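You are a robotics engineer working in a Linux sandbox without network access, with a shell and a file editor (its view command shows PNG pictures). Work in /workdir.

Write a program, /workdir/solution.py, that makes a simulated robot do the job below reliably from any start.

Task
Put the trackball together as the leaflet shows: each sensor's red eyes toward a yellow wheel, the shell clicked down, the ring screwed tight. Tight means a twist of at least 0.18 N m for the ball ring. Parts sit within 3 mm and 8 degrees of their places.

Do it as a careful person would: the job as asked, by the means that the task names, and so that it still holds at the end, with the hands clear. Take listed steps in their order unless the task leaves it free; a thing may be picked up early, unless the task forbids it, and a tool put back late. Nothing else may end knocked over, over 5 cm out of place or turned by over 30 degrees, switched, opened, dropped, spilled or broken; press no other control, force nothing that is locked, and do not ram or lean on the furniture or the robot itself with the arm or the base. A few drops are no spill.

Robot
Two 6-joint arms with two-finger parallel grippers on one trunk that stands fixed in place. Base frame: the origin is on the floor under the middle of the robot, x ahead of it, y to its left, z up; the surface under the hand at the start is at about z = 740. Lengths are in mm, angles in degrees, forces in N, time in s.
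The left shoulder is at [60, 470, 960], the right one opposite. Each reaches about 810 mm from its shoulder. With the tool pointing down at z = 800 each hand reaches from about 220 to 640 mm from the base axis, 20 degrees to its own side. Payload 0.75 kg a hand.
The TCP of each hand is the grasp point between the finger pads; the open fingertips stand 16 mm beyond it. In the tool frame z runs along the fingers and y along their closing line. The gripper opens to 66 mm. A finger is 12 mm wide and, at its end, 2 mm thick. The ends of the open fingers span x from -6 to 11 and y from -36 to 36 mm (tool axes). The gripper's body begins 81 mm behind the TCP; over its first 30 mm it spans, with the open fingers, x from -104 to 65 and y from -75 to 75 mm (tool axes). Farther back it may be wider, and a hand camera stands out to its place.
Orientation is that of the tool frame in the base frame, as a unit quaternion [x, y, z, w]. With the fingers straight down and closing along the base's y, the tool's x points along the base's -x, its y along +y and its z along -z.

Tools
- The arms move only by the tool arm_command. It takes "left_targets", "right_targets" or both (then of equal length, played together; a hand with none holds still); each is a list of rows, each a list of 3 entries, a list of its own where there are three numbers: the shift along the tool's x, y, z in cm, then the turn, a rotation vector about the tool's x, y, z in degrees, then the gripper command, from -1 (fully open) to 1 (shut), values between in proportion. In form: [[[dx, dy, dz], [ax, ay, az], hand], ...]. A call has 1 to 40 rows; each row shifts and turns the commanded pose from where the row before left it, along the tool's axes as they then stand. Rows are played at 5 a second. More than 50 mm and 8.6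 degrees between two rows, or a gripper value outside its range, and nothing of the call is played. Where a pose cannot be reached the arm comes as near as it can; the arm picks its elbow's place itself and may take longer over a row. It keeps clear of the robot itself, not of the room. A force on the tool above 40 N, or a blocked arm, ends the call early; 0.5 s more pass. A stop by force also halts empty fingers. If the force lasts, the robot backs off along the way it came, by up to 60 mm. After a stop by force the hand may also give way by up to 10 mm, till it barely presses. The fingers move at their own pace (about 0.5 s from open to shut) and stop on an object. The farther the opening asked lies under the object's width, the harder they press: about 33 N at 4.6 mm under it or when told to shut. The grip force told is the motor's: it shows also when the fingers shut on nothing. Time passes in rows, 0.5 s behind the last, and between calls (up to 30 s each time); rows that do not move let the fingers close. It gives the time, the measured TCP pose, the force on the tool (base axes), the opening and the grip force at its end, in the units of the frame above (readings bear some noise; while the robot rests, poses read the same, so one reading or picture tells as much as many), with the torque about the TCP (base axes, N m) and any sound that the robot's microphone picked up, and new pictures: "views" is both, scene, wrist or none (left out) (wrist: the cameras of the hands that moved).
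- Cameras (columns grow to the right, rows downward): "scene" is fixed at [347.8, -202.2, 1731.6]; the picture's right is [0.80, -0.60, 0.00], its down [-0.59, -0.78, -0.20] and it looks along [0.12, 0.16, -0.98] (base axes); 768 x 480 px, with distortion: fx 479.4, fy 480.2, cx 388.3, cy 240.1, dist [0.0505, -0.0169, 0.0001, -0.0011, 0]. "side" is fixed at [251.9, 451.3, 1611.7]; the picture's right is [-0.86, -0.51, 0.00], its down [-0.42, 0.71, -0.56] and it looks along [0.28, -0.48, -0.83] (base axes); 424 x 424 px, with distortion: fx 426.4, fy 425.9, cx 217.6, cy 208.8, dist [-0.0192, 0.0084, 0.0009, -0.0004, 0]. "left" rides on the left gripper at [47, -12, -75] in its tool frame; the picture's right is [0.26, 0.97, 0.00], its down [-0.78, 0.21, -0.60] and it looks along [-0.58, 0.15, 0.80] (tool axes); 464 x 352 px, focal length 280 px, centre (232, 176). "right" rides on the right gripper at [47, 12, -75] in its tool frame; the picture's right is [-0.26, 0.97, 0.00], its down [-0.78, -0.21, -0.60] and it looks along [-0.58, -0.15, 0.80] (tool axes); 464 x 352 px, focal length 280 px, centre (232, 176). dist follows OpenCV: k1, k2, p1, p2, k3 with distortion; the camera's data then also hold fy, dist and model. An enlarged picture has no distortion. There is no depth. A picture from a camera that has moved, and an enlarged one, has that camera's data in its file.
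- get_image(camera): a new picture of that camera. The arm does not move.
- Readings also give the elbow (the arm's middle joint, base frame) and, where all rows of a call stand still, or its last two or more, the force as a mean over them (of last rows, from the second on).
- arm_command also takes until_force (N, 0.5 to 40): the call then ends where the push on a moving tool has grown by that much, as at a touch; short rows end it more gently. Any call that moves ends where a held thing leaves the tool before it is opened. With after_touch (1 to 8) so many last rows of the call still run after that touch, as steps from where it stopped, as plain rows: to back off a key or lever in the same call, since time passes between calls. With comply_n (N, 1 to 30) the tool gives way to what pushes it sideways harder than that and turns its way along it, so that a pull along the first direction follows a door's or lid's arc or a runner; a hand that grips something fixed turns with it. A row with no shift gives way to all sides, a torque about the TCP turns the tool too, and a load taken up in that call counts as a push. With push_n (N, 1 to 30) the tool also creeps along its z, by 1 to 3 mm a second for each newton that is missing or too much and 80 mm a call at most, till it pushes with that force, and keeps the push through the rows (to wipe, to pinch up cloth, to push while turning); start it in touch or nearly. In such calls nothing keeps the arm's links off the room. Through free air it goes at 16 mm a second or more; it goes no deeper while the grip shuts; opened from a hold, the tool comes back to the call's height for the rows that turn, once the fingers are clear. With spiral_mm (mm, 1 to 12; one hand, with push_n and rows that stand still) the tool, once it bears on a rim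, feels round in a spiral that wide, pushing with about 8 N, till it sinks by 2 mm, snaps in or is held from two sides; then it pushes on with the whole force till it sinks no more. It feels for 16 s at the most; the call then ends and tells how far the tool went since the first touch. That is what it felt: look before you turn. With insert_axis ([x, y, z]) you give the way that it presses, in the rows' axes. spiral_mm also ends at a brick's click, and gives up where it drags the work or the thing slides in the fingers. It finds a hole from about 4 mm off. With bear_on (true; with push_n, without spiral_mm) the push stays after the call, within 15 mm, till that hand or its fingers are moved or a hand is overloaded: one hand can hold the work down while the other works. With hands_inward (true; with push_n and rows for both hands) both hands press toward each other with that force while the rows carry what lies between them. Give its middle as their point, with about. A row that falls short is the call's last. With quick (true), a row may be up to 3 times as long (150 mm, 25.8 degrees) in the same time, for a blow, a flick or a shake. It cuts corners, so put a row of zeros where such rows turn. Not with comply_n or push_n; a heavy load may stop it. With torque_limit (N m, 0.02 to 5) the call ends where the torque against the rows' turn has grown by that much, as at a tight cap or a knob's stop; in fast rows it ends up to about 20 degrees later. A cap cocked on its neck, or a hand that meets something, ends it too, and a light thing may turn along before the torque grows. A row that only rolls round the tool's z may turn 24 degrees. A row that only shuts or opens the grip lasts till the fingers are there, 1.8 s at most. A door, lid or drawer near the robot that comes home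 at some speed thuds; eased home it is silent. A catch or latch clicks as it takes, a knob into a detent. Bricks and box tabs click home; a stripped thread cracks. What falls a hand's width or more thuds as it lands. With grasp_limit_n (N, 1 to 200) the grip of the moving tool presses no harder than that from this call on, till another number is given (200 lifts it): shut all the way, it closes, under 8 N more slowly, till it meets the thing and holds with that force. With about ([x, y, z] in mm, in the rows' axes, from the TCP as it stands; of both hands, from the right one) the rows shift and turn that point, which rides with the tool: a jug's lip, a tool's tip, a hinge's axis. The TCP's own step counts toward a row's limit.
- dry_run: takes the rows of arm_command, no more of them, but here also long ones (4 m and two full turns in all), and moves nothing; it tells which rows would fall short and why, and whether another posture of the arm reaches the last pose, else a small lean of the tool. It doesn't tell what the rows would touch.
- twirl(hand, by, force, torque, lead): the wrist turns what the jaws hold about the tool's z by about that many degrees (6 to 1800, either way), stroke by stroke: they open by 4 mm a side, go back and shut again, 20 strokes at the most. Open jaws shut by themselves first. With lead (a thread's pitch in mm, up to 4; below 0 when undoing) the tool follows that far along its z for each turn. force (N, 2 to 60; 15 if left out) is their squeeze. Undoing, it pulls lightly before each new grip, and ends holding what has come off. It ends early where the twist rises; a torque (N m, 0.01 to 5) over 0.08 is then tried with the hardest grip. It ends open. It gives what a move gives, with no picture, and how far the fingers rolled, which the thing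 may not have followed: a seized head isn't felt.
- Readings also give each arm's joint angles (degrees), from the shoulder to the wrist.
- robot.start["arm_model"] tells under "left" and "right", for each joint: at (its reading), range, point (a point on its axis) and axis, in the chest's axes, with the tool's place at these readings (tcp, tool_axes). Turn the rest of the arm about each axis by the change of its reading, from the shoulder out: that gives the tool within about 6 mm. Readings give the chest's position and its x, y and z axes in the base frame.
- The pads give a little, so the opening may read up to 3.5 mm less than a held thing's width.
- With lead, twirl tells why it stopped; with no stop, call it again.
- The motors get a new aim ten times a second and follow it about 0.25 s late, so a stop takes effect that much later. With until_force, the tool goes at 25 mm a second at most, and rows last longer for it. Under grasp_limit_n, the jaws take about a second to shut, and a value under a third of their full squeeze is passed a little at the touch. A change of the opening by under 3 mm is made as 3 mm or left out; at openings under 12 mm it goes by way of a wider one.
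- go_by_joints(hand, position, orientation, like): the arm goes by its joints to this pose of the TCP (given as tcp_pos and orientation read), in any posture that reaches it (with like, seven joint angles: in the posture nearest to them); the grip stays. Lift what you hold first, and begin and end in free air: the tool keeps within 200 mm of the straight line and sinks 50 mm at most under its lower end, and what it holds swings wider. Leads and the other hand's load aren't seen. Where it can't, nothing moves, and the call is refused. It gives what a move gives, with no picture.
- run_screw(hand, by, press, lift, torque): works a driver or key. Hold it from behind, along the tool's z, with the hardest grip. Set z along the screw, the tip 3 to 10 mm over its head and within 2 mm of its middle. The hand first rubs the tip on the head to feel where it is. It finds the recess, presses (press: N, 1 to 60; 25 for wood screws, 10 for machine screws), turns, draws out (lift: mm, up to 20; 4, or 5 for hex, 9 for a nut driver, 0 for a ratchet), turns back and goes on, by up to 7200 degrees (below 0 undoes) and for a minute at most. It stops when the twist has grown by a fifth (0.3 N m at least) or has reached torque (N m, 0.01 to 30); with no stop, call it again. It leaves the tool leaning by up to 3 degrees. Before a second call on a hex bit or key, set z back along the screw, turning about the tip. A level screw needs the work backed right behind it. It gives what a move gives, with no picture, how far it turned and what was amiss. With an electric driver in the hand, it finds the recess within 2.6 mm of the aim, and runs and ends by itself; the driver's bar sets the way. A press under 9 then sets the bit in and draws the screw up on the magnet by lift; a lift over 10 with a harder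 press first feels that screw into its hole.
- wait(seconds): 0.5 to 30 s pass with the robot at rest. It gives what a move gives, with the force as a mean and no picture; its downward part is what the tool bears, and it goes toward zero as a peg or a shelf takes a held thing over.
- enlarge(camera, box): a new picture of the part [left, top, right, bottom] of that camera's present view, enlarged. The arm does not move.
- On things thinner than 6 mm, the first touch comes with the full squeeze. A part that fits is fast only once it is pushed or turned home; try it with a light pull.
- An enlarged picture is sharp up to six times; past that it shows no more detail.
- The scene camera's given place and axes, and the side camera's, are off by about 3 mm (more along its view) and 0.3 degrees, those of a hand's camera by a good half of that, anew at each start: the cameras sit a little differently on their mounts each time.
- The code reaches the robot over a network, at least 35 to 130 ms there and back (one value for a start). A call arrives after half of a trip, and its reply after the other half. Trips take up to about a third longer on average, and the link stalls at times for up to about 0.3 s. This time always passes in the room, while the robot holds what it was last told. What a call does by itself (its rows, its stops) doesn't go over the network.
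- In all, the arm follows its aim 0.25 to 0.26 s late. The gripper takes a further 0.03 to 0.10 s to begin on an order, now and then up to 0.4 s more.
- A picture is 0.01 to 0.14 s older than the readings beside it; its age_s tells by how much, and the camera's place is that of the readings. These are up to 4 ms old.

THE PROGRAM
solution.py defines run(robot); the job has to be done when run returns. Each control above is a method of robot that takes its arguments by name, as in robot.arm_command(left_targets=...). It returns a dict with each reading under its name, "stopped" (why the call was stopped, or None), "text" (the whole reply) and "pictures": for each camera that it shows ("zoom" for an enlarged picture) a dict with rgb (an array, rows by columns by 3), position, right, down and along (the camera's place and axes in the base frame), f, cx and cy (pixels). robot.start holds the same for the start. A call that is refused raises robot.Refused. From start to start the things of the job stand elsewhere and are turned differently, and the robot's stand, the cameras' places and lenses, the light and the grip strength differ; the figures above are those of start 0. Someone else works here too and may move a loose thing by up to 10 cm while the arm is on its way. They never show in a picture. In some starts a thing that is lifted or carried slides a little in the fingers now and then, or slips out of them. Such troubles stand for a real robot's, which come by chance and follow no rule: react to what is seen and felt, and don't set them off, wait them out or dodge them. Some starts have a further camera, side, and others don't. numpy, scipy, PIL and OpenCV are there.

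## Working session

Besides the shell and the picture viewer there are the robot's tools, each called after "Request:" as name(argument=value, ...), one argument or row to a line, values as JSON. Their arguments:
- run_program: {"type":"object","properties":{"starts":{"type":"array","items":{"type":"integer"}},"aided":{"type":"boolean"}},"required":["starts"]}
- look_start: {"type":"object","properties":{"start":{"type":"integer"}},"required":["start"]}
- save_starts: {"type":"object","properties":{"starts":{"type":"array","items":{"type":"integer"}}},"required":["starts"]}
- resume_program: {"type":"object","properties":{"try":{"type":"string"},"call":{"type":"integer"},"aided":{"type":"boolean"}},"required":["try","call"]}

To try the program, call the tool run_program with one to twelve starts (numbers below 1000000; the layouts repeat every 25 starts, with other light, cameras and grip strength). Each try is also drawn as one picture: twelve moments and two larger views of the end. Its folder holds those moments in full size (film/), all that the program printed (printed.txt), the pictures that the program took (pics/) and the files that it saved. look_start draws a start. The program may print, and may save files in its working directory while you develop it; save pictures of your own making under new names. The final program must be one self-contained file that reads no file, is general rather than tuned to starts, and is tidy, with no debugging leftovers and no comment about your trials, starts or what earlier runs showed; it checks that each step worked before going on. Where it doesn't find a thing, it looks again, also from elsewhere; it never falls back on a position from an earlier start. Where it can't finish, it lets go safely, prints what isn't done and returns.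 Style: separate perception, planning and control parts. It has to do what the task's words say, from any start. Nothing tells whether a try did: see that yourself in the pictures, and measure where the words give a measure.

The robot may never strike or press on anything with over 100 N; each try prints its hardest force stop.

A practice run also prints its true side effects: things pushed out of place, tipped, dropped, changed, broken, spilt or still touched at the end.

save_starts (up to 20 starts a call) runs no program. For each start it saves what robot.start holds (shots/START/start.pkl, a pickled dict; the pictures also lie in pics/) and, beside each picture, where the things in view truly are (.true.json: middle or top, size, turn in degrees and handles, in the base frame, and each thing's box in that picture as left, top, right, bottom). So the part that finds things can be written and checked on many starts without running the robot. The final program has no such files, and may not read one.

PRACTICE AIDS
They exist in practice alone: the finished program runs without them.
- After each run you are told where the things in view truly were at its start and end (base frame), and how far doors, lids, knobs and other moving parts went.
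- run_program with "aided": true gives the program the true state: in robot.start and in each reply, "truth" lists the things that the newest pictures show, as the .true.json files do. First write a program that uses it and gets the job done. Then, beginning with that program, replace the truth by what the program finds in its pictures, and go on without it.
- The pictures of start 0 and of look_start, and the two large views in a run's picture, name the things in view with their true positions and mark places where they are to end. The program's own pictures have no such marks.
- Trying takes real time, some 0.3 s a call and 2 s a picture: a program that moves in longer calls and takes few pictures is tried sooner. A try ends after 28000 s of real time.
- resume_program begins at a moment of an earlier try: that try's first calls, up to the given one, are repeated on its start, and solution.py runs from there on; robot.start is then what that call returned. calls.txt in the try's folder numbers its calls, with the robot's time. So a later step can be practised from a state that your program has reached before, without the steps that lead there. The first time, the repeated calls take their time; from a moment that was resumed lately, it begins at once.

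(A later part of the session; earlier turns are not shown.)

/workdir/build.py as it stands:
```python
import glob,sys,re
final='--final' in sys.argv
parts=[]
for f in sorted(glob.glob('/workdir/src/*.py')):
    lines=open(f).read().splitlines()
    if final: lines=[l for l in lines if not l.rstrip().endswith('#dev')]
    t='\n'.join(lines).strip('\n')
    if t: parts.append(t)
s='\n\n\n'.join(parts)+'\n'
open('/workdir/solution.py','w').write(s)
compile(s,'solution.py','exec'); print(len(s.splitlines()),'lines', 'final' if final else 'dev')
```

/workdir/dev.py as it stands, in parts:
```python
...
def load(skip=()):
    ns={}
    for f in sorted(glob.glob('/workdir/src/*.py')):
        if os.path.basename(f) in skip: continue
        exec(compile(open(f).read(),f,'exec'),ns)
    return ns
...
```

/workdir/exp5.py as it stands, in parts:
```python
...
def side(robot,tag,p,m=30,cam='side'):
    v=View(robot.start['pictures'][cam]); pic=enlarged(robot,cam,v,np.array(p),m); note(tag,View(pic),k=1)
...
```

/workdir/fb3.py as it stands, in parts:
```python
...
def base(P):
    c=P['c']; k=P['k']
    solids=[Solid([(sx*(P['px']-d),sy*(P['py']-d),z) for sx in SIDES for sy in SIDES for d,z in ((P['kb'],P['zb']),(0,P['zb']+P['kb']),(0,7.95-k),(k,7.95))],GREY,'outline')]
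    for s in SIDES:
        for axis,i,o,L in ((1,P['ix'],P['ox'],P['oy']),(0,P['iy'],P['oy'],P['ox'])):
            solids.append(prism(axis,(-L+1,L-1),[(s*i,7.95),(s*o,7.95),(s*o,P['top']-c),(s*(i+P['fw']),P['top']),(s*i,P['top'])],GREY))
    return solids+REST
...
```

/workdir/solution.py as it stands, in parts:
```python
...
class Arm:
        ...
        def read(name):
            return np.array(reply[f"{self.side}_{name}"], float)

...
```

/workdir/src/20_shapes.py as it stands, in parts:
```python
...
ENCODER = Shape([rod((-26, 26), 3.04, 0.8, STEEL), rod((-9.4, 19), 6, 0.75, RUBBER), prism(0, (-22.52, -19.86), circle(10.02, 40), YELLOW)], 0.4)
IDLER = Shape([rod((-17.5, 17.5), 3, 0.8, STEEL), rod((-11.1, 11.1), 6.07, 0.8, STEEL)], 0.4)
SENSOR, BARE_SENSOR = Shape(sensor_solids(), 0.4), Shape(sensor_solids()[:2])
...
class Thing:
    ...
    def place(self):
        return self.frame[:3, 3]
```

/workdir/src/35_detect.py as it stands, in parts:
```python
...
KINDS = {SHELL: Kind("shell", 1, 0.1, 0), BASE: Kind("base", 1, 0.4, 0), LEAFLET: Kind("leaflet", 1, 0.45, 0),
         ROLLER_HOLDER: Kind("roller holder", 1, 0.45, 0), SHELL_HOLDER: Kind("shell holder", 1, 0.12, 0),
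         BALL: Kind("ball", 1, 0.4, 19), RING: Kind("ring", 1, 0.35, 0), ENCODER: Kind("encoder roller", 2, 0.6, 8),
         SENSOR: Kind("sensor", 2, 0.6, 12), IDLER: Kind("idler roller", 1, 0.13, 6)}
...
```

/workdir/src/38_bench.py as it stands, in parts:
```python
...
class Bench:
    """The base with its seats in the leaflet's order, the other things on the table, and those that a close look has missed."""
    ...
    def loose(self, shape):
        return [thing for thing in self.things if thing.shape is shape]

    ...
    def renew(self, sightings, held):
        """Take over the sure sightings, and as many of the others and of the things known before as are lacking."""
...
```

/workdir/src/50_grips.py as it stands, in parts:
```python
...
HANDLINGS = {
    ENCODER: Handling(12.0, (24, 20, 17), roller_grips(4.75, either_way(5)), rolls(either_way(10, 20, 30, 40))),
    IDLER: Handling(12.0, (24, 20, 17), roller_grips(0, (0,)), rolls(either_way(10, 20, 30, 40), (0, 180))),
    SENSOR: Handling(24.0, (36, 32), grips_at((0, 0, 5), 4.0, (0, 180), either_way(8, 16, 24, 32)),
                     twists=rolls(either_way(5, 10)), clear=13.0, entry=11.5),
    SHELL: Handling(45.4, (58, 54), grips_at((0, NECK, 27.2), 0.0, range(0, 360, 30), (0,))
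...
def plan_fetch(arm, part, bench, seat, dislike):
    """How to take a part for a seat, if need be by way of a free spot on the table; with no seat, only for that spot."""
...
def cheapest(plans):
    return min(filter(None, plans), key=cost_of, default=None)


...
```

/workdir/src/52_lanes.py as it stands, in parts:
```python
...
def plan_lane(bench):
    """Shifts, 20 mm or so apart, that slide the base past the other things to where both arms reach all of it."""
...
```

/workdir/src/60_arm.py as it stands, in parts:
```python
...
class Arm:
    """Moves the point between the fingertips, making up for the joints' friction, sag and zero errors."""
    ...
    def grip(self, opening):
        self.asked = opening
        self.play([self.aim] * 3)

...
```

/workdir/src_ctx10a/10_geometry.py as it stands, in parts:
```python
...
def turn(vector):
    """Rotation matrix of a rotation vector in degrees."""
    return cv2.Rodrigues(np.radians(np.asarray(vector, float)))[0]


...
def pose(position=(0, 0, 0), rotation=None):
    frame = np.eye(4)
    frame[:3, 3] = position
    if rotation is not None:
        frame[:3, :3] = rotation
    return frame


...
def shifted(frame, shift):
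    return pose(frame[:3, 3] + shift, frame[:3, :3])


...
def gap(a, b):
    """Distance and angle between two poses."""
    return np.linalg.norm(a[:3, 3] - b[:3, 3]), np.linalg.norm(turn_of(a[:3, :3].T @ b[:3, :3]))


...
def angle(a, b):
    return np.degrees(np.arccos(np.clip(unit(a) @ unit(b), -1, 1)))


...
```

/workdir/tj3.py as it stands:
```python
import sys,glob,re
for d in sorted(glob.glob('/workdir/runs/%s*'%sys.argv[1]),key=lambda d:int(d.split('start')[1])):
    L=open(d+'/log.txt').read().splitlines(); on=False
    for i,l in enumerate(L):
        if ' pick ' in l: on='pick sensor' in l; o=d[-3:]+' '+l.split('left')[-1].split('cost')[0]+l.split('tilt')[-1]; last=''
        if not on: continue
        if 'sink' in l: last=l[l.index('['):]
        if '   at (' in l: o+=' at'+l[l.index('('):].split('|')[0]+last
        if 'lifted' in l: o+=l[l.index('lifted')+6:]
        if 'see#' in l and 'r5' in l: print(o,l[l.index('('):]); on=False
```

```bash
cd /workdir && cp solution.py solution_047.py && cp -r src src_ctx10b && ls runs/047_start126 | grep -v see_; python rl.py 047 6; python tj3.py 047; grep -h rested runs/047*/log.txt | cut -c1-100
```

```text
calls.txt
film
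film.png
log.txt
pics
printed.txt
solution.py
047_start121 691 s The trackball is assembled. idle ['0.08', '0.08'] twist ['0.31', '0.31', '0.41']
  24 [] the base is not where it was.
  535 [seat ball right] the ring is not where it was.
047_start123 691 s The trackball is assembled. idle ['0.09', '0.06'] twist ['0.29', '0.31', '0.37']
047_start124 759 s The trackball is assembled. idle ['0.10', '0.11'] twist ['0.16', '0.30', '0.39']
  226 [seat encoder roller] the idler roller is not where it was.
047_start125 792 s The trackball is assembled. idle ['0.09', '0.14'] twist ['0.31', '0.38', '0.45']
  160 [pick encoder roller] the grip on the encoder roller failed.
047_start126 760 s The trackball is assembled. idle ['0.08', '0.08'] twist ['0.14', '0.28', '0.44']
  219 lay down idler
047_start129 726 s The trackball is assembled. idle ['0.11', '0.08'] twist ['0.22', '0.35', '0.36']
047_start130 806 s The trackball is assembled. idle ['0.05', '0.08'] twist ['0.25', '0.30', '0.38']
  204 [pick idler roller] the idler roller is not where it was.
  257 [pick idler roller] the grip on the idler roller failed.
047_start132 898 s The trackball is assembled. idle ['0.06', '0.09'] twist ['0.34', '0.34', '0.39']
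  65 [pick base right] the right arm was stopped in row 7 (right hand): the held thing left the tool; the commanded pose is now the measured one.
  121 [pick base right] the right arm was stopped in row 6 (right hand): the held thing left the tool; the commanded pose is now the measured one.
  301 [pick encoder roller] the grip on the encoder roller failed.
047_start134 789 s The trackball is assembled. idle ['0.11', '0.09'] twist ['0.35', '0.35', '0.39']
047_start135 867 s The trackball is assembled. idle ['0.06', '0.06'] twist ['0.32', '0.30', '0.35']
  22 [] the base is not where it was.
  198 [pick encoder roller] the grip on the encoder roller failed.
  266 lay down encoder
047_start136 726 s The trackball is assembled. idle ['0.06', '0.10'] twist ['0.32', '0.37', '0.41']
  146 lay down encoder
047_start143 749 s The trackball is assembled. idle ['0.09', '0.10'] twist ['0.35', '0.33', '0.39']
  24 [] the base is not where it was.
  172 lay down encoder
121  [476.8 168.9 761.7 | -3.3 0.2 yaw -89.9]  3 at(0.11 -0.08 -0.37 [ 0.1 -0.2  2.1] [-0.5   1.2  -2.53] [-0.3  0.4 -5.2] (0.04 -0.09 -0.31 | -0.4 0.8 0.0)
121  [549.9 169.5 761.6 | -3.8 -0.0 yaw -90.1]  6 at(0.56 -0.33 0.69 [-10.    5.8   2.7] [ 0.13 -1.27 -1.99] [ 5.3 -4.5 -4.5] (-0.30 -0.35 -0.19 | -2.7 -1.4 -0.1)
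123  [484.3 171.5 762.2 | -2.6 0.8 yaw -91.2]  3 at(-0.52 0.21 0.65 [0.  0.6 2.3] [ 0.28 -0.25 -1.67] [ 0.4 -1.3 -5. ] (-0.16 -0.04 0.67 | -0.7 1.1 -0.2)
123  [411.9 170.8 762.0 | -1.8 0.7 yaw -91.3]  2 at(0.13 0.31 0.26 [-1.2 -0.3  2.3] [ 1.27  0.19 -0.07] [ 0.5  0.2 -5. ] (-0.23 0.04 -0.03 | -0.2 0.8 0.6)
124  [477.7 161.7 762.2 | -3.7 -0.2 yaw -96.9]  4 at(0.35 -0.07 0.02 [ 0.4 -0.9  2.7] [-0.72  0.57 -2.18] [ 0.2 -0.8 -4.7] (-0.20 -0.20 0.98 | -1.9 4.6 0.4)
124  [551.2 152.2 763.3 | -4.3 0.4 yaw -96.9]  7 at(-0.45 -1.00 0.18 [-9.6  7.   2.3] [ -3.78   2.8  -10.82] [ 0.1 -0.4 -7.4] [ 1.08 -0.98 -0.7 ] [ 9.4 -6.4 -3.6] (0.52 -0.22 -0.22 | -2.2 -0.1 -0.7)
125  [480.9 166.0 762.1 | -2.4 -0.5 yaw -90.0]  2 at(-0.32 -0.25 0.24 [-0.4 -0.4  1.6] [ 0.07  0.21 -2.66] [ 0.3 -0.1 -4.4] (-0.18 -0.05 -0.18 | -0.3 0.9 -0.3)
125  [553.6 166.5 762.4 | -2.9 0.1 yaw -90.4]  6 at(0.69 -0.62 -0.48 [-6.3  5.   2.1] [-0.85 -0.47 -2.61] [ 5.8 -4.4 -2.8] (-1.33 -0.50 -1.28 | -4.4 0.8 0.1)
126  [506.4 173.7 762.4 | -2.9 0.4 yaw -89.2]  3 at(0.82 0.14 0.01 [-0.2  1.2  2.2] [ 0.14  0.27 -1.69] [ 1.3 -0.7 -4.7] (-1.20 -0.06 0.13 | -0.9 1.1 -0.1)
126  [433.1 171.6 762.3 | -2.4 0.5 yaw -89.4]  2 at(0.68 0.17 0.10 [ 1.  -1.5  3.1] [ 0.28  0.88 -0.63] [-0.6  0.8 -4.6] (-0.97 -0.08 1.08 | -1.1 4.4 0.5)
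129  [478.3 117.6 761.5 | -3.0 -0.2 yaw -90.4]  3 at(-1.00 0.70 0.89 [-0.2  0.8  2.6] [-0.61 -0.53 -2.32] [ 0.  -0.7 -5. ] (0.72 -0.22 1.11 | -2.1 0.5 0.3)
129  [553.2 115.8 763.5 | -3.2 -0.0 yaw -90.3]  11 at(0.02 -0.18 -0.30 [-8.8  6.6  1.1] [ -4.19   2.77 -12.4 ] [ 0.5 -0.8 -7.3] [-0.06 -0.39 -2.66] [ 4.6 -3.1 -3.6] (-0.91 -0.03 0.16 | -1.8 5.1 -0.8)
130  [498.6 156.9 761.3 | -3.1 1.1 yaw -84.9]  3 at(0.16 0.05 -0.33 [-1.  -0.4  1.8] [-0.71  0.12 -1.19] [ 2.  -1.2 -4.1] (-0.58 -0.11 0.90 | -0.3 2.2 0.0)
130  [574.6 162.2 764.2 | -3.9 0.2 yaw -84.6]  11 at(-0.17 0.01 -0.14 [-11.5   7.4   2.5] [ -2.72   2.56 -10.13] [ 2.3 -1.9 -7.4] [ 0.66 -0.14 -1.1 ] [ 9.7 -6.5 -2.6] (0.65 -0.41 -1.23 | -3.6 0.4 -0.5)
132  [467.8 114.2 762.4 | -4.2 0.1 yaw -90.9]  4 at(-0.48 0.31 0.22 [0.4 0.1 1.8] [-0.5  0.8 -2.1] [ 0.5 -0.3 -4.4] (0.62 -0.02 1.57 | -0.3 1.0 0.4)
132  [542.3 112.2 763.7 | -4.1 0.2 yaw -91.1]  11 at(-0.01 -1.72 -0.33 [-3.6  2.8  2.2] [-1.63  1.83 -5.14] [ 1.1 -0.1 -4.1] (0.29 -0.13 -0.19 | -4.6 1.4 -1.0)
134  [482.2 162.3 763.5 | -2.9 0.5 yaw -86.1]  3 at(-1.06 0.99 0.52 [-2.8  2.8  1.9] [-0.41 -0.1  -0.9 ] [ 0.5 -1.6 -4.5] (0.86 -0.03 0.30 | 0.2 0.4 -0.1)
134  [556.3 166.9 763.8 | -4.1 0.2 yaw -86.2]  7 at(-0.45 0.23 -0.24 [-12.3   8.    2. ] [-0.92  0.56 -3.08] [-1.3  0.6 -5.6] (-0.18 -0.34 -0.08 | -2.6 0.8 -0.6)
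135  [474.8 168.2 762.0 | -3.8 -0.7 yaw -89.9]  4 at(-0.03 0.50 0.50 [ 0.3 -0.8  3. ] [ 0.4  -0.3  -1.19] [ 1.  -1.2 -4.3] (0.40 0.04 1.46 | -0.1 0.8 -0.1)
135  [549.2 167.3 763.3 | -3.1 0.7 yaw -90.4]  6 at(0.00 -0.14 0.44 [-9.6  5.2  3.2] [-1.06  0.11 -1.37] [ 0.1  0.4 -2.9] (-0.61 -0.16 1.86 | -2.0 4.9 -0.1)
136  [507.8 172.0 764.1 | -2.5 -0.2 yaw -86.9]  2 at(0.04 0.27 -0.46 [ 0.1 -0.1  1.8] [-0.61  0.03 -2.28] [ 0.1 -0.5 -4.2] (1.27 0.04 2.21 | 0.5 0.3 0.3)
136  [432.7 168.7 762.0 | -3.9 0.8 yaw -87.6]  4 at(0.55 -0.24 0.68 [ 0.4 -0.8  3.9] [-0.25 -0.95 -0.55] [ 0.  -0.4 -4.4] (-0.08 -0.05 1.24 | -0.4 0.6 0.3)
143  [533.0 169.7 763.6 | -3.4 0.2 yaw -82.5]  3 at(-0.10 -0.03 0.25 [ 1.3 -1.2  2.4] [-0.23  0.41 -3.25] [ 0.   0.1 -4.8] (-0.17 -0.06 1.34 | -1.2 4.9 0.5)
143  [458.2 161.2 761.6 | -4.0 -1.0 yaw -82.2]  4 at(-0.06 -0.14 -0.27 [0.1 0.3 3.4] [-1.12  0.74 -2.35] [-0.4  0.2 -3.7] (0.36 0.07 0.76 | 0.3 0.8 -0.1)
 198    rested 1.194473257967502 [421.1 165.2 750.8 | -29.5 -1.6 yaw 165.6]
 207    rested 1.3427251883680356 [423.1 163.2 750.7 | -28.9 -1.5 yaw 165.7]
 192    rested 8.982648780919817 [423.5 113.3 746.3 | -1.6 0.0 yaw 12.8]
 195    rested 1.2427524425943375 [427.1 114.5 746.2 | -0.6 -0.0 yaw 13.5]
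 260    rested 1.1361630884629221 [484.0 172.0 762.2 | -2.6 0.8 yaw -91.2]
 173    rested 1.4352606820029905 [448.8 313.1 748.2 | -5.1 -0.0 yaw 38.2]
 175    rested 1.3055465542607863 [448.2 313.0 748.1 | -5.3 0.0 yaw 38.1]
 255    rested 6.510756382021441 [579.2 392.1 746.4 | -1.9 -0.0 yaw 171.5]
 612    rested 1.400493490466829 [448.7 -271.8 751.0 | -1.0 1.8 yaw -10.0]
  81    rested 0.8046505006883535 [490.9 206.3 758.5 | -4.3 0.0 yaw -22.8]
 142    rested 1.2054622028936137 [478.7 119.9 748.1 | -6.9 -0.1 yaw 6.3]
 202    rested 1.9509268722158595 [483.1 118.4 748.0 | -6.5 -0.0 yaw 6.5]
 207    rested 1.2136914315401555 [482.9 119.7 748.0 | -6.3 -0.1 yaw 6.8]
 274    rested 1.0468875787433944 [512.5 352.0 746.3 | 1.2 0.0 yaw 159.5]
 277    rested 1.1583648454851527 [512.4 351.9 746.1 | -0.0 0.0 yaw 159.3]
 335    rested 0.8669631789019832 [480.8 166.4 762.1 | -2.4 -0.5 yaw -90.1]
 505    rested 0.5065090734823343 [517.7 -180.3 750.5 | -0.2 -0.2 yaw -94.0]
 146    rested 0.7013584206727046 [378.3 187.2 748.4 | -7.6 0.1 yaw 88.0]
 264    rested 5.951217308091714 [300.6 234.3 746.3 | 1.6 0.1 yaw -0.5]
 267    rested 1.4371326155763882 [299.7 234.1 746.4 | 1.7 -0.0 yaw -0.0]
  82    rested 1.1638056345238965 [392.0 173.3 748.4 | -4.6 0.0 yaw -37.5]
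 137    rested 1.382115067010659 [434.4 277.2 752.3 | -21.4 -1.7 yaw -158.7]
 140    rested 0.7212892608015409 [435.1 278.5 752.0 | -20.5 -1.8 yaw -158.8]
 594    rested 1.7797972465830298 [574.7 -206.1 768.9 | -0.0 -0.0 yaw 3.7]
 629    rested 0.8140869466717504 [468.5 -200.5 750.4 | 0.1 0.3 yaw 151.8]
 123    rested 1.5770953222377102 [517.9 309.4 753.4 | -24.9 -2.4 yaw 144.9]
 209    rested 0.8532012563805438 [483.7 234.0 758.8 | -3.4 -0.1 yaw 115.9]
 514    rested 0.8134914311909824 [544.8 -157.2 750.8 | -0.1 -0.6 yaw -96.0]
 577    rested 0.8824985808283827 [563.5 -306.2 768.9 | -0.0 -0.0 yaw -5.3]
 306    rested 1.587642873846903 [296.5 239.2 748.4 | -4.5 -0.0 yaw 90.1]
 594    rested 0.7211143083288789 [512.7 -169.1 750.5 | 0.4 -0.1 yaw -95.8]
  76    rested 1.0762180134145183 [374.5 127.3 748.3 | -4.8 -0.0 yaw -58.2]
  78    rested 0.9448010153533914 [374.4 127.2 748.3 | -4.9 -0.1 yaw -58.4]
 188    rested 1.2378969671800633 [299.5 235.9 748.3 | -4.9 -0.2 yaw -0.5]
 191    rested 0.8975058330682941 [299.8 234.8 748.3 | -4.9 -0.3 yaw -0.5]
 154    rested 0.7277085874571867 [603.2 137.2 748.0 | -6.5 -0.0 yaw 102.4]
 214    rested 1.342475153990904 [297.6 240.1 748.2 | -5.1 -0.4 yaw -2.4]
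 216    rested 0.9827820616482086 [298.0 239.5 748.3 | -5.0 -0.4 yaw -2.5]
```

```bash
cd /workdir && export OMP_NUM_THREADS=1 OPENBLAS_NUM_THREADS=1 && cat > tp3.py <<'EOF'
from lab import *
BY={v[0]:k for k,v in KINDS.items()}
FOUND=pickle.load(open('found.pkl','rb'))
class Rb: pass
for s in range(25):
    r=Rb(); r.start=pickle.load(open(f'shots/{s}/start.pkl','rb')); arms=[Arm(r,'left'),Arm(r,'right')]
    b=Bench(); b.renew([(2,Thing(BY[n],f)) for n,f in FOUND[s]],[])
    lane=plan_lane(b); b.base.frame=shifted(b.base.frame,lane[-1])
    b.things=[t for t in b.things if t.shape not in (ENCODER,IDLER)]
    for seat in b.seats[:3]: seat.filled=True
    far=max(b.loose(SENSOR),key=lambda t:t.place[0]); o='%2d (%.0f %.0f)'%(s,*far.place[:2])
    for k in (0.6,3,20):
      HANDLINGS[SENSOR].twists=[(k*abs(a),pose(rotation=turn(X*a))) for a in (0,-5,5,-10,10)]
      o+=' ||'
      for seat,flip in itertools.product(b.seats[3:4],(0,180)):
        t=Thing(SENSOR,far.frame@pose(rotation=turn(Z*flip))); b.things.remove(far)
        p=cheapest([plan_fetch(a,t,b,seat,lambda h:0) for a in arms]); b.things.append(far)
        o+=' | %s c%3.0f pitch %2.0f twist %2.0f'%(p.arm.side[0],p.cost,angle(p.grip[:3,2],-Z),gap(p.offset,p.grip)[1]) if p else ' NONE'
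    print(o,flush=True)
EOF
python tp3.py
```

```text
 0 (554 177) || | l c  8 pitch  0 twist  0 | l c  8 pitch  0 twist  0 || | l c  8 pitch  0 twist  0 | l c  8 pitch  0 twist  0 || | l c  8 pitch  0 twist  0 | l c  8 pitch  0 twist  0
 1 (498 173) || | l c  4 pitch  0 twist  0 | l c  4 pitch  0 twist  0 || | l c  4 pitch  0 twist  0 | l c  4 pitch  0 twist  0 || | l c  4 pitch  0 twist  0 | l c  4 pitch  0 twist  0
 2 (520 170) || | l c  4 pitch  0 twist  0 | l c  4 pitch  0 twist  0 || | l c  4 pitch  0 twist  0 | l c  4 pitch  0 twist  0 || | l c  4 pitch  0 twist  0 | l c  4 pitch  0 twist  0
 3 (561 172) || | l c  9 pitch  0 twist  5 | l c  9 pitch  0 twist  5 || | l c 17 pitch  0 twist  0 | l c 16 pitch  8 twist  0 || | l c 17 pitch  0 twist  0 | l c 16 pitch  8 twist  0
 4 (549 117) || | l c 15 pitch  0 twist 10 | l c 15 pitch  0 twist 10 || | l c 29 pitch 16 twist  0 | l c 32 pitch  8 twist  0 || | l c 29 pitch 16 twist  0 | l c 32 pitch  8 twist  0
 5 (573 159) || | l c 14 pitch  0 twist 10 | l c 14 pitch  0 twist 10 || | l c 32 pitch  8 twist  0 | l c 26 pitch  8 twist  0 || | l c 32 pitch  8 twist  0 | l c 26 pitch  8 twist  0
 6 (554 177) || | l c  9 pitch  0 twist  5 | l c  8 pitch  0 twist  0 || | l c 10 pitch  0 twist  0 | l c  8 pitch  0 twist  0 || | l c 10 pitch  0 twist  0 | l c  8 pitch  0 twist  0
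 7 (555 118) || | l c 19 pitch  0 twist 10 | l c 19 pitch  0 twist 10 || | l c 34 pitch 16 twist  0 | l c 36 pitch  8 twist  5 || | l c 34 pitch 16 twist  0 | l c 37 pitch 24 twist  0
 8 (533 124) || | l c 11 pitch  0 twist  5 | l c 11 pitch  0 twist  5 || | l c 19 pitch  0 twist  0 | l c 16 pitch  8 twist  0 || | l c 19 pitch  0 twist  0 | l c 16 pitch  8 twist  0
 9 (556 178) || | l c  9 pitch  0 twist  5 | l c  9 pitch  0 twist  5 || | l c  9 pitch  0 twist  0 | l c  9 pitch  0 twist  0 || | l c  9 pitch  0 twist  0 | l c  9 pitch  0 twist  0
10 (551 167) || | l c  9 pitch  0 twist  5 | l c  9 pitch  0 twist  5 || | l c 10 pitch  0 twist  0 | l c 10 pitch  0 twist  0 || | l c 10 pitch  0 twist  0 | l c 10 pitch  0 twist  0
11 (505 177) || | l c  4 pitch  0 twist  0 | l c  4 pitch  0 twist  0 || | l c  4 pitch  0 twist  0 | l c  4 pitch  0 twist  0 || | l c  4 pitch  0 twist  0 | l c  4 pitch  0 twist  0
12 (551 173) || | l c  8 pitch  0 twist  0 | l c  8 pitch  0 twist  0 || | l c  8 pitch  0 twist  0 | l c  8 pitch  0 twist  0 || | l c  8 pitch  0 twist  0 | l c  8 pitch  0 twist  0
13 (551 114) || | l c 19 pitch  0 twist 10 | l c 19 pitch  0 twist 10 || | l c 39 pitch 16 twist  0 | l c 35 pitch  8 twist  5 || | l c 39 pitch 16 twist  0 | l c 36 pitch 16 twist  0
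14 (545 163) || | l c  8 pitch  0 twist  0 | l c  8 pitch  0 twist  0 || | l c  8 pitch  0 twist  0 | l c  8 pitch  0 twist  0 || | l c  8 pitch  0 twist  0 | l c  8 pitch  0 twist  0
15 (580 166) || | l c 13 pitch  0 twist 10 | l c 13 pitch  0 twist 10 || | l c 36 pitch  0 twist  5 | l c 32 pitch  8 twist  5 || | l c 50 pitch  8 twist  0 | l c 33 pitch  8 twist  0
16 (538 171) || | l c  4 pitch  0 twist  0 | l c  4 pitch  0 twist  0 || | l c  4 pitch  0 twist  0 | l c  4 pitch  0 twist  0 || | l c  4 pitch  0 twist  0 | l c  4 pitch  0 twist  0
17 (502 172) || | l c  4 pitch  0 twist  0 | l c  4 pitch  0 twist  0 || | l c  4 pitch  0 twist  0 | l c  4 pitch  0 twist  0 || | l c  4 pitch  0 twist  0 | l c  4 pitch  0 twist  0
18 (531 176) || | l c  4 pitch  0 twist  0 | l c  4 pitch  0 twist  0 || | l c  4 pitch  0 twist  0 | l c  4 pitch  0 twist  0 || | l c  4 pitch  0 twist  0 | l c  4 pitch  0 twist  0
19 (579 125) || | l c 36 pitch  8 twist 10 | l c 31 pitch  8 twist 10 || | l c 60 pitch  8 twist 10 | l c 38 pitch 24 twist  0 || | l c230 pitch  8 twist 10 | l c 38 pitch 24 twist  0
20 (577 170) || | l c 13 pitch  0 twist 10 | l c 13 pitch  0 twist 10 || | l c 29 pitch 16 twist  0 | l c 29 pitch  8 twist  0 || | l c 29 pitch 16 twist  0 | l c 29 pitch  8 twist  0
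21 (552 162) || | l c  9 pitch  0 twist  5 | l c  9 pitch  0 twist  5 || | l c 14 pitch  0 twist  0 | l c 14 pitch  0 twist  0 || | l c 14 pitch  0 twist  0 | l c 14 pitch  0 twist  0
22 (492 166) || | l c  4 pitch  0 twist  0 | l c  4 pitch  0 twist  0 || | l c  4 pitch  0 twist  0 | l c  4 pitch  0 twist  0 || | l c  4 pitch  0 twist  0 | l c  4 pitch  0 twist  0
23 (476 168) || | l c  4 pitch  0 twist  0 | l c  4 pitch  0 twist  0 || | l c  4 pitch  0 twist  0 | l c  4 pitch  0 twist  0 || | l c  4 pitch  0 twist  0 | l c  4 pitch  0 twist  0
24 (539 149) || | l c  9 pitch  0 twist  5 | l c  9 pitch  0 twist  5 || | l c 10 pitch  0 twist  0 | l c 10 pitch  0 twist  0 || | l c 10 pitch  0 twist  0 | l c 10 pitch  0 twist  0
```

View /workdir/runs/047_start132/film.png

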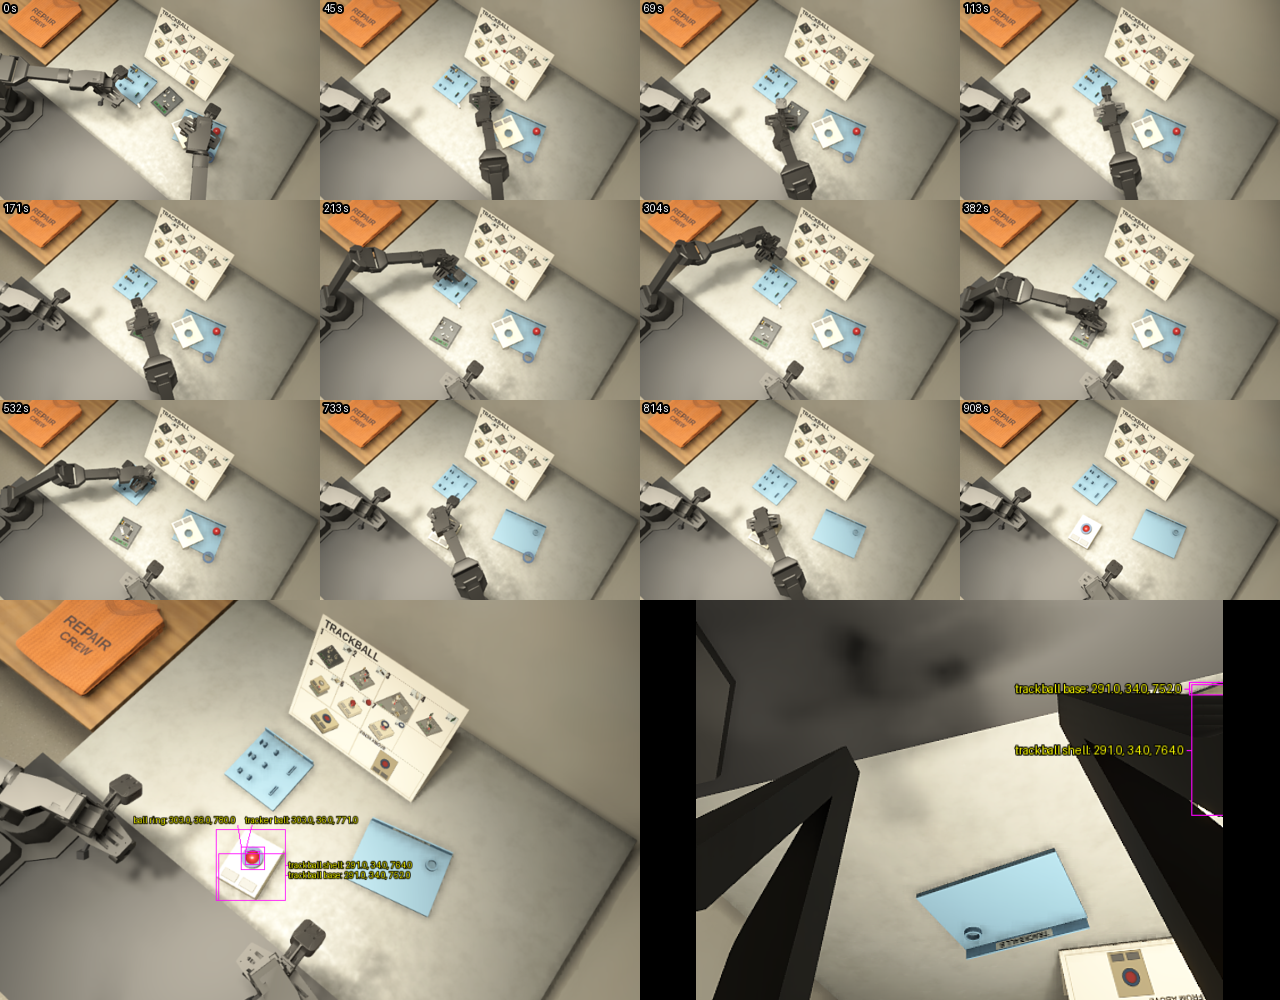

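```bash
cd /workdir && for s in 125 130 132 135; do echo == $s; grep -B12 -A9 "grip on the" runs/047_start$s/log.txt | grep -v "survey\|base \[\|see#.* base" | cut -c1-150; done; grep -B3 "idler roller is not where" runs/047_start1{24,30}/log.txt | cut -c1-170
```

```text
== 125
 132   see#12 encoder roller r4 s0.85 l0.84 /1 n339 (0.01 0.33 -0.22 | 0.2 -0.1 0.0)
 142   see#13 roller holder r16 s0.90 l1.00 /3 n195 (-1.71 -5.29 -0.08 | -0.6 1.2 -0.8)
 142   see#14 encoder roller r18 s0.95 l0.78 /4 n360 (-7.61 3.90 -1.76 | 1.3 6.9 -1.0)
 142    rested 1.2054622028936137 [478.7 119.9 748.1 | -6.9 -0.1 yaw 6.3]
 142 pick encoder roller left [479.5 119.7 748.1 | -6.8 -0.1 yaw 6.3] cost 105 w 12.0 20 prog 1 tilt 26
 147   see#15 encoder roller r6 s0.87 l0.66 /1 n393 (0.48 0.83 0.00 | 0.4 -0.8 0.7)
 153    settled 3 (-0.00 0.88 0.64 | -0.1 0.1 0.2)
 155       sink (0.78 0.43 -6.48 | 0.0 -0.1 0.2) lag -1.0 [ 1.7 -1.7  0.9]
 157       sink (0.48 0.74 -4.43 | -0.2 -0.0 0.1) lag 1.0 [ 1.5 -3.6  2.9]
 158       sink (0.63 1.01 -4.22 | -0.1 0.4 0.1) lag 4.8 [ 2.3 -5.8  7.6]
 160       sink (0.65 1.14 -4.17 | -0.1 0.5 0.1) lag 8.8 [ 1.  -4.8 10.6]
 160    width 21.1
 160 Setback: the grip on the encoder roller failed.
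 202   see#17 roller holder r16 s0.87 l1.00 /3 n211 (-6.59 -3.57 3.10 | 0.8 1.0 -0.6)
 202   see#18 encoder roller r18 s0.95 l0.73 /2 n376 (-3.23 1.92 -2.42 | 0.3 6.5 -0.8)
 202    rested 1.9509268722158595 [483.1 118.4 748.0 | -6.5 -0.0 yaw 6.5]
 202 pick encoder roller left [483.9 118.5 748.0 | -6.5 -0.2 yaw 6.5] cost 71 w 12.0 17 prog 1 tilt 11
 207   see#19 encoder roller r6 s0.83 l0.71 /1 n343 (-0.63 1.27 -1.92 | -0.3 -0.2 0.3)
 207    rested 1.2136914315401555 [482.9 119.7 748.0 | -6.3 -0.1 yaw 6.8]
== 130
 232   see#26 roller holder r16 s0.76 l0.93 /2 n354 (9.87 5.91 -1.19 | -0.7 1.9 0.8)
 232   see#27 idler roller r18 s0.94 l0.94 /6 n209 (2.09 -7.93 6.24 | -1.3 -2.0 -1.3)
 232 pick idler roller left [591.6 239.5 757.9 | 2.0 0.0 yaw 16.7] cost 114 w 12.0 24 prog 1 tilt 22
 236   see#28 idler roller r6 s0.97 l0.95 /1 n241 (-0.96 -0.39 -0.46 | -2.6 1.3 0.9)
 251    settled 8 (0.45 0.22 -0.51 | 0.1 0.0 0.1)
 253       sink (1.25 -0.80 -10.01 | 0.3 -0.3 0.1) lag 1.5 [-7.9  3.   3.6]
 254       sink (-0.24 -1.95 -7.89 | 0.5 -0.4 0.2) lag 3.1 [-8.8  3.   3.3]
 256       sink (-1.56 -3.39 -4.55 | 0.6 -0.6 0.3) lag 3.6 [-13.8   4.3   4.9]
 257       sink (-1.88 -4.20 -3.70 | 0.7 -0.5 0.1) lag 6.7 [-15.    5.1   7.3]
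 257    width 23.6
 257 Setback: the grip on the idler roller failed.
 286   see#30 roller holder r16 s0.75 l0.94 /2 n341 (8.80 2.07 -0.59 | -0.8 1.8 0.6)
 286   see#31 idler roller r18 s0.98 l0.95 /6 n240 (1.36 -4.52 3.55 | 0.8 0.7 -0.3)
 286 pick idler roller left [587.9 242.1 758.1 | -0.7 -0.0 yaw 17.2] cost 140 w 12.0 17 prog 1 tilt 20
 290   see#32 idler roller r6 s0.94 l0.95 /1 n232 (0.16 1.45 0.05 | -1.3 -1.6 0.9)
 293    settled 1 (0.09 0.15 -0.26 | 0.0 -0.0 -0.1)
 294       sink (-0.79 -0.48 -9.87 | 0.2 -0.1 -0.1) lag 1.6 [-10.6   2.9   2.7]
== 132
 259   see#17 encoder roller r4 s0.91 l0.85 /2 n354 (-0.82 0.31 -1.33 | 0.3 -0.3 -0.2)
 273   see#18 roller holder r16 s0.84 l0.99 /1 n356 (-0.05 -2.60 -0.31 | 0.6 0.1 0.3)
 273   see#19 encoder roller r18 s0.92 l0.61 /5 n416 (0.65 -5.74 3.20 | 3.8 6.3 -0.1)
 273 pick encoder roller left [578.8 226.4 758.8 | -6.3 0.0 yaw 90.4] cost 79 w 12.0 17 prog 1 tilt 6
 287   see#20 encoder roller r6 s0.94 l0.39 /2 n411 (-1.27 -0.98 -0.40 | -0.1 0.6 -0.1)
 294    settled 4 (-0.05 0.34 0.09 | -0.1 0.0 -0.0)
 296       sink (-0.59 -0.79 -8.82 | -0.1 0.0 -0.2) lag 0.9 [-5.8  2.4  3.9]
 297       sink (-0.38 0.38 -6.46 | -0.3 -0.1 -0.1) lag 2.5 [-8.9  3.8  5.5]
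 299       sink (-0.28 1.66 -4.10 | -0.6 -0.2 -0.2) lag 4.2 [-1.2  0.8  5.8]
 301       sink (-0.29 1.75 -3.78 | -0.6 -0.3 -0.3) lag 7.9 [-1.2  0.2  8.1]
 301    width 16.1
 301 Setback: the grip on the encoder roller failed.
 333   see#22 roller holder r16 s0.78 l0.96 /1 n351 (5.32 5.39 0.68 | 0.2 -0.1 -0.0)
 333   see#23 encoder roller r18 s0.92 l0.61 /5 n411 (-0.71 -3.55 0.81 | -1.1 5.1 -2.6)
 333 pick encoder roller left [575.4 225.7 757.3 | -5.1 -0.1 yaw 90.3] cost 89 w 12.0 17 prog 1 tilt 17
 338   see#24 encoder roller r6 s0.76 l0.70 /2 n344 (-1.37 0.34 0.31 | 0.2 1.3 0.1)
 342    settled 2 (0.16 -0.61 -1.52 | 0.2 0.2 -0.1)
 344       sink (1.83 0.57 -8.05 | -0.1 0.1 -0.2) lag -1.3 [-5.5  0.   1.8]
== 135
 163   see#13 encoder roller r4 s0.88 l0.85 /1 n379 (0.54 -0.18 -0.69 | 0.2 -0.6 0.2)
 178   see#14 roller holder r16 s0.79 l1.00 /1 n358 (0.58 0.26 1.10 | 0.3 1.1 0.2)
 178   see#15 encoder roller r18 s0.89 l0.70 /5 n403 (1.73 -1.25 0.62 | -2.1 6.5 1.0)
 178 pick encoder roller left [561.6 257.2 758.1 | -6.5 0.0 yaw 23.8] cost 122 w 12.0 24 prog 1 tilt 11
 191   see#16 encoder roller r6 s0.92 l0.78 /1 n408 (2.06 -0.67 0.07 | -0.1 -0.9 -0.3)
 193    settled 1 (-0.76 0.61 -0.37 | 0.1 -0.2 -0.3)
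 194       sink (-1.15 0.81 -9.09 | 0.1 -0.0 -0.3) lag 0.7 [-2.4  1.   4.2]
 196       sink (-1.31 0.57 -8.91 | 0.2 -0.1 -0.3) lag 4.5 [ 1.3 -1.9  8.5]
 198       sink (-1.38 0.42 -8.82 | 0.2 -0.2 -0.5) lag 8.5 [ 2.4 -3.5 13. ]
 198    width 24.1
 198 Setback: the grip on the encoder roller failed.
 230   see#18 roller holder r16 s0.76 l1.00 /1 n338 (2.95 1.57 0.43 | 0.2 0.2 -0.2)
 230   see#19 encoder roller r18 s0.83 l0.67 /5 n375 (0.32 -1.16 0.62 | 0.6 6.2 0.5)
 230 pick encoder roller left [560.6 256.7 758.1 | -6.2 0.0 yaw 23.6] cost 134 w 20.0 27 prog 0 tilt 18
 252   see#20 encoder roller r6 s0.94 l0.81 /1 n416 (-0.43 0.08 -0.58 | 0.3 -0.0 -0.1)
 254    settled 1 (0.13 0.52 -0.75 | -0.1 0.1 0.2)
 256       sink (3.34 0.03 -11.90 | 0.1 0.0 0.3) lag -0.4 [ 0.9 -1.   2.7]
runs/047_start124/log.txt- 216   see#24 encoder roller r4 s0.86 l0.85 /1 n358 (-0.10 -0.02 -0.60 | 0.3 -0.3 -0.0)
runs/047_start124/log.txt- 226   see#25 roller holder r16 s0.74 l1.00 /1 n331 (-0.12 -2.23 -0.59 | -1.9 0.3 0.3)
runs/047_start124/log.txt- 226   see#26 idler roller r18 s0.35 l0.99 /6 n74 (-10.67 -10.20 1.54 | -1.4 -18.4 17.3)
runs/047_start124/log.txt: 226 Setback: the idler roller is not where it was.
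--
runs/047_start130/log.txt- 200   see#23 idler roller r18 s0.84 l0.94 /6 n219 (2.81 -3.93 3.14 | -0.5 -0.5 0.8)
runs/047_start130/log.txt- 200 pick idler roller left [526.4 236.0 756.1 | 0.5 -0.0 yaw 17.9] cost 80 w 35.0 48.0 prog 0 tilt 0
runs/047_start130/log.txt- 204   see#24 idler roller r6 s0.09 l1.00 /3 n24 (4.47 3.57 1.02 | -0.1 1.8 -7.0)
runs/047_start130/log.txt: 204 Setback: the idler roller is not where it was.
```

```bash
cd /workdir && export OMP_NUM_THREADS=1 OPENBLAS_NUM_THREADS=1; for r in 038 039 041 046 047; do python rl.py $r 30; done | grep -B0 "start\|not where\|left the tool" | awk '/_start/{s=$1; next} {print s, $0}' | sed 's/the \(left\|right\) arm was stopped in row.*/SLIP/' | cut -c1-110 | awk '{k=$1" "$NF" "$(NF-5)" "$4; if(!(k in seen)){seen[k]=1; print}}'
```

```text
038_start2   57 [pick base left] the base is not where it was.awk: cmd. line:1: (FILENAME=- FNR=2) fatal: attempt to access field -3
```

```bash
cd /workdir && for r in 038 039 041 046 047; do python rl.py $r 30; done | python -c "
import sys,re
seen=set()
for l in sys.stdin:
    if '_start' in l: s=l.split()[0]; continue
    if 'not where' in l or 'left the tool' in l:
        k=(s,re.sub(r'the (left|right) arm was.*','SLIP',l.split(None,1)[1].strip()))
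        if k not in seen: seen.add(k); print(s,l.split()[0],k[1])
"
```

```text
038_start2 57 [pick base left] the base is not where it was.
039_start109 542 [pick shell right] SLIP
039_start110 461 [seat sensor left] the sensor is not where it was.
041_start103 25 [pick base left] the base is not where it was.
041_start105 36 [pick base left] SLIP
041_start108 625 [pick sensor left] the sensor is not where it was.
041_start111 416 [pick encoder roller] the encoder roller is not where it was.
041_start113 55 [pick base right] SLIP
041_start113 578 [seat sensor left] the base is not where it was.
041_start117 314 [seat encoder roller] the idler roller is not where it was.
041_start117 624 [pick idler roller] the idler roller is not where it was.
041_start118 67 [pick base left] the base is not where it was.
041_start118 158 [pick encoder roller] the encoder roller is not where it was.
041_start122 49 [pick base left] SLIP
041_start126 588 [seat ball right] the base is not where it was.
046_start102 23 [] the base is not where it was.
046_start106 59 [pick base left] SLIP
046_start113 60 [pick base right] SLIP
046_start116 462 [seat shell right] SLIP
046_start117 608 [pick ring right] the ring is not where it was.
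047_start121 24 [] the base is not where it was.
047_start121 535 [seat ball right] the ring is not where it was.
047_start124 226 [seat encoder roller] the idler roller is not where it was.
047_start130 204 [pick idler roller] the idler roller is not where it was.
047_start132 65 [pick base right] SLIP
047_start135 22 [] the base is not where it was.
047_start143 24 [] the base is not where it was.
```

```bash
cd /workdir && grep -B4 -A8 "sensor is not where" runs/039_start110/printed.txt | cut -c1-330; echo; grep -B4 -A6 "sensor is not where" runs/041_start108/printed.txt | cut -c1-330 | head -30
```

```text
 440    base [287.1 16.2 739.9 | -0.0 0.0 yaw -32.5] [ 0.72 -0.41  0.11  0.09  0.14 -2.61]
 440   see#44 sensor r4 s0.67 l0.63 /4 n258 (0.44 -0.23 -0.87 | 0.2 -0.8 -0.0)
 461   see#45 roller holder r16 s0.77 l0.98 /1 n338 (0.76 0.01 1.45 | 0.5 0.1 -0.1)
 461   see#46 sensor r18 s0.50 l0.00 /5 n135 (-9.65 -1.13 -6.39 | 0.6 8.1 -0.2)
Setback: the sensor is not where it was.
 470 survey scene shell(511 -179 746;-96) base(289 13 741;-32) leaflet(692 104 740;-95) roller (516 214 740;-90) shell h(511 -222 741;-96) ball(566 -311 768;99) ring(442 -323 750;-91) sensor(547 164 762;90)
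 480   see#47 base r30 s0.74 l0.81 /3 n346 (-1.83 3.19 -1.39 | 0.2 0.5 -0.3)
 480    base [289.6 13.7 740.0 | -0.0 -0.0 yaw -32.3] [ 0.88 -0.31 -0.07 -0.11 -0.   -2.19]
 490   see#48 roller holder r16 s0.72 l0.97 /1 n305 (-0.57 1.14 -0.67 | 0.0 -0.0 -0.3)
 490   see#49 sensor r18 s0.83 l0.93 /5 n287 (0.33 -0.01 0.44 | 17.2 8.2 -177.7)
 490 pick sensor left [547.0 164.3 762.4 | -11.1 -5.1 yaw -89.2] cost 17 w 24.0 36 prog 1 tilt 6
 492   see#50 sensor r6 s0.73 l0.88 /3 n272 (0.18 0.88 0.57 | 3.1 -0.1 -0.1)
 500    settled 4 (0.13 -0.74 -0.93 | 0.3 -0.1 -0.0)

 605 survey scene shell(437 -191 747;47) base(319 31 740;78) leaflet(704 -73 740;-89) roller (489 165 739;-82) shell h(512 -250 739;-90) ball(576 -319 767;10) ring(429 -370 741;-140) sensor(300 239 752;-50)
 616   see#60 base r30 s0.84 l0.79 /2 n383 (0.45 -0.04 -0.24 | 0.0 0.2 -0.0)
 616    base [319.2 31.7 740.0 | -0.0 -0.0 yaw 78.3] [ 1.92  0.06  0.16 -3.69  0.1   2.57]
 625   see#61 sensor r18 s0.41 l0.00 /8 n168 (0.56 -8.82 -2.21 | -21.4 -3.7 172.0)
Setback: the sensor is not where it was.
 634 survey scene shell(437 -191 747;47) base(319 31 740;78) leaflet(704 -73 740;-89) roller (489 165 739;-82) shell h(512 -250 739;-90) ball(576 -319 767;12) ring(429 -371 741;120) sensor(300 239 752;-50)
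 645   see#62 base r30 s0.85 l0.77 /3 n387 (0.80 -0.16 0.03 | -0.1 -0.0 -0.1)
 645    base [319.0 31.5 740.0 | -0.0 -0.0 yaw 78.4] [ 1.92  0.09  0.09 -3.55  0.19  2.58]
 654   see#63 sensor r18 s0.41 l0.11 /8 n154 (-1.35 -8.56 1.69 | 3.0 -13.6 -9.4)
Setback: the sensor is not where it was.
 664 survey scene shell(437 -191 747;47) base(319 31 740;78) leaflet(704 -73 740;-89) roller (489 165 739;-82) shell h(512 -250 739;-90) ball(576 -319 767;10) ring(429 -372 739;-97) sensor(300 239 752;-50)
 675   see#64 base r30 s0.85 l0.99 /3 n382 (0.31 0.65 0.22 | 0.1 0.1 0.1)
 675    base [319.2 31.4 740.0 | -0.0 0.0 yaw 78.4] [ 1.96  0.14  0.06 -3.74  0.16  2.58]
 684   see#65 sensor r18 s0.44 l0.12 /8 n162 (-0.86 -8.11 0.06 | 2.4 -13.3 -10.1)
Setback: the sensor is not where it was.
 693 survey scene shell(437 -191 747;47) base(319 31 740;78) leaflet(704 -73 740;-89) roller (489 165 739;-82) shell h(512 -250 739;-90) ball(576 -319 767;12) ring(428 -370 741;-142) sensor(300 239 752;-50)
 704   see#66 base r30 s0.85 l0.79 /3 n386 (0.75 0.06 -0.22 | 0.0 -0.1 -0.1)
 704    base [319.2 30.9 740.0 | 0.0 -0.0 yaw 78.4] [ 1.96  0.12  0.03 -3.64  0.08  2.61]
 713   see#67 sensor r18 s0.43 l0.13 /8 n168 (1.27 -9.49 -4.19 | -1.4 -11.6 -4.8)
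Setback: the sensor is not where it was.
 723 survey scene shell(437 -191 747;47) base(319 31 740;78) leaflet(704 -73 740;-89) roller (489 165 739;-82) shell h(512 -250 739;-90) ball(576 -319 767;78) ring(428 -370 741;-141) sensor(300 239 752;-50)
 734   see#68 base r30 s0.86 l0.98 /4 n391 (-0.07 0.23 -0.01 | 0.0 0.1 -0.1)
 734    base [319.2 31.2 740.0 | -0.0 -0.0 yaw 78.4] [ 1.97  0.14  0.   -3.71  0.15  2.71]
 743   see#69 sensor r18 s0.45 l0.14 /8 n174 (-0.24 -9.92 -0.20 | -1.7 -11.1 -5.0)
Setback: the sensor is not where it was.
 753 survey scene shell(437 -191 747;47) base(319 31 740;78) leaflet(704 -73 740;-89) roller (489 165 739;-82) shell h(512 -250 739;-90) ball(576 -319 767;9) ring(428 -370 742;83) sensor(300 239 752;-50)
 764   see#70 base r30 s0.85 l0.99 /3 n385 (0.39 0.08 0.02 | -0.1 0.0 0.1)
 764    base [319.0 31.3 740.0 | -0.0 -0.0 yaw 78.3] [ 1.97  0.16 -0.04 -3.66  0.22  2.62]
 773   see#71 sensor r18 s0.42 l0.26 /8 n180 (0.17 -10.29 -7.48 | -2.7 -10.6 -8.7)
Setback: the sensor is not where it was.
```

```bash
cd /workdir && export OMP_NUM_THREADS=1 OPENBLAS_NUM_THREADS=1 && cat > lint.py <<'EOF'
import ast,re,sys,collections
s=open('solution.py').read(); t=ast.parse(s)
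words=collections.Counter(re.findall(r'[A-Za-z_]\w*',s))
for n in ast.walk(t):
    if isinstance(n,(ast.FunctionDef,ast.ClassDef)) and words[n.name]<2 and not n.name.startswith('__'): print('unused def',n.name)
    if isinstance(n,ast.Name) and isinstance(n.ctx,ast.Store) and words[n.id]<2: print('unused name',n.id,n.lineno)
    if isinstance(n,ast.Attribute) and isinstance(n.ctx,ast.Store) and not any(isinstance(m,ast.Attribute) and m.attr==n.attr and isinstance(m.ctx,ast.Load) for m in ast.walk(t)): print('unused attr',n.attr,n.lineno)
    if isinstance(n,ast.FunctionDef):
        st={m.id for m in ast.walk(n) if isinstance(m,ast.Name) and isinstance(m.ctx,ast.Store)}|{a.arg for a in n.args.args}
        ld={m.id for m in ast.walk(n) if isinstance(m,ast.Name) and isinstance(m.ctx,ast.Load)}
        if st-ld-{'_','self'}: print('unused local',n.name,st-ld-{'_','self'})
L=s.splitlines(); lim=int(sys.argv[1]) if len(sys.argv)>1 else 120
print(len(L),'lines; over',lim,':',sum(len(l)>lim for l in L),'max',max(map(len,L)))
EOF
python build.py --final && python lint.py; python lint.py 130|tail -1; grep -n "^# ---" solution.py; grep -n "^[^\"]*# " solution.py | grep -v "# ---"
```

```text
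2142 lines final
unused def at_height
unused local onward {'limit'}
unused local tighten {'stroke'}
2142 lines; over 120 : 57 max 150
2142 lines; over 130 : 19 max 150
20:# ----------------------------------------------------------------------------- geometry
190:# ----------------------------------------------------------------------------- the shapes of the things
343:# ----------------------------------------------------------------------------- perception: fitting shapes to edges
611:# ----------------------------------------------------------------------------- perception: the table from above
694:# ----------------------------------------------------------------------------- perception: finding the things
832:# ----------------------------------------------------------------------------- perception: the hand's camera
920:# ----------------------------------------------------------------------------- perception: what is known of the bench
1017:# ----------------------------------------------------------------------------- planning: the arm's kinematics
1106:# ----------------------------------------------------------------------------- planning: room for the hand
1140:# ----------------------------------------------------------------------------- planning: grips
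1303:# ----------------------------------------------------------------------------- planning: ways and spots on the table
1382:# ----------------------------------------------------------------------------- control: one arm
1688:# ----------------------------------------------------------------------------- control: the job
250:# Places in the base's frame: its origin is on the table, the circuit board with the switches lies toward -y.
742:# What a thing shows from above: a cue (with "-", its absence), its height over the table, and where it shows.
788:# The kinds of things in the order in which they are sought; sure is the score from which a find is trusted,
789:# rise the height of the thing's origin over what it lies on.
873:# The ways in which a thing may lie when only its level pose is known.
```

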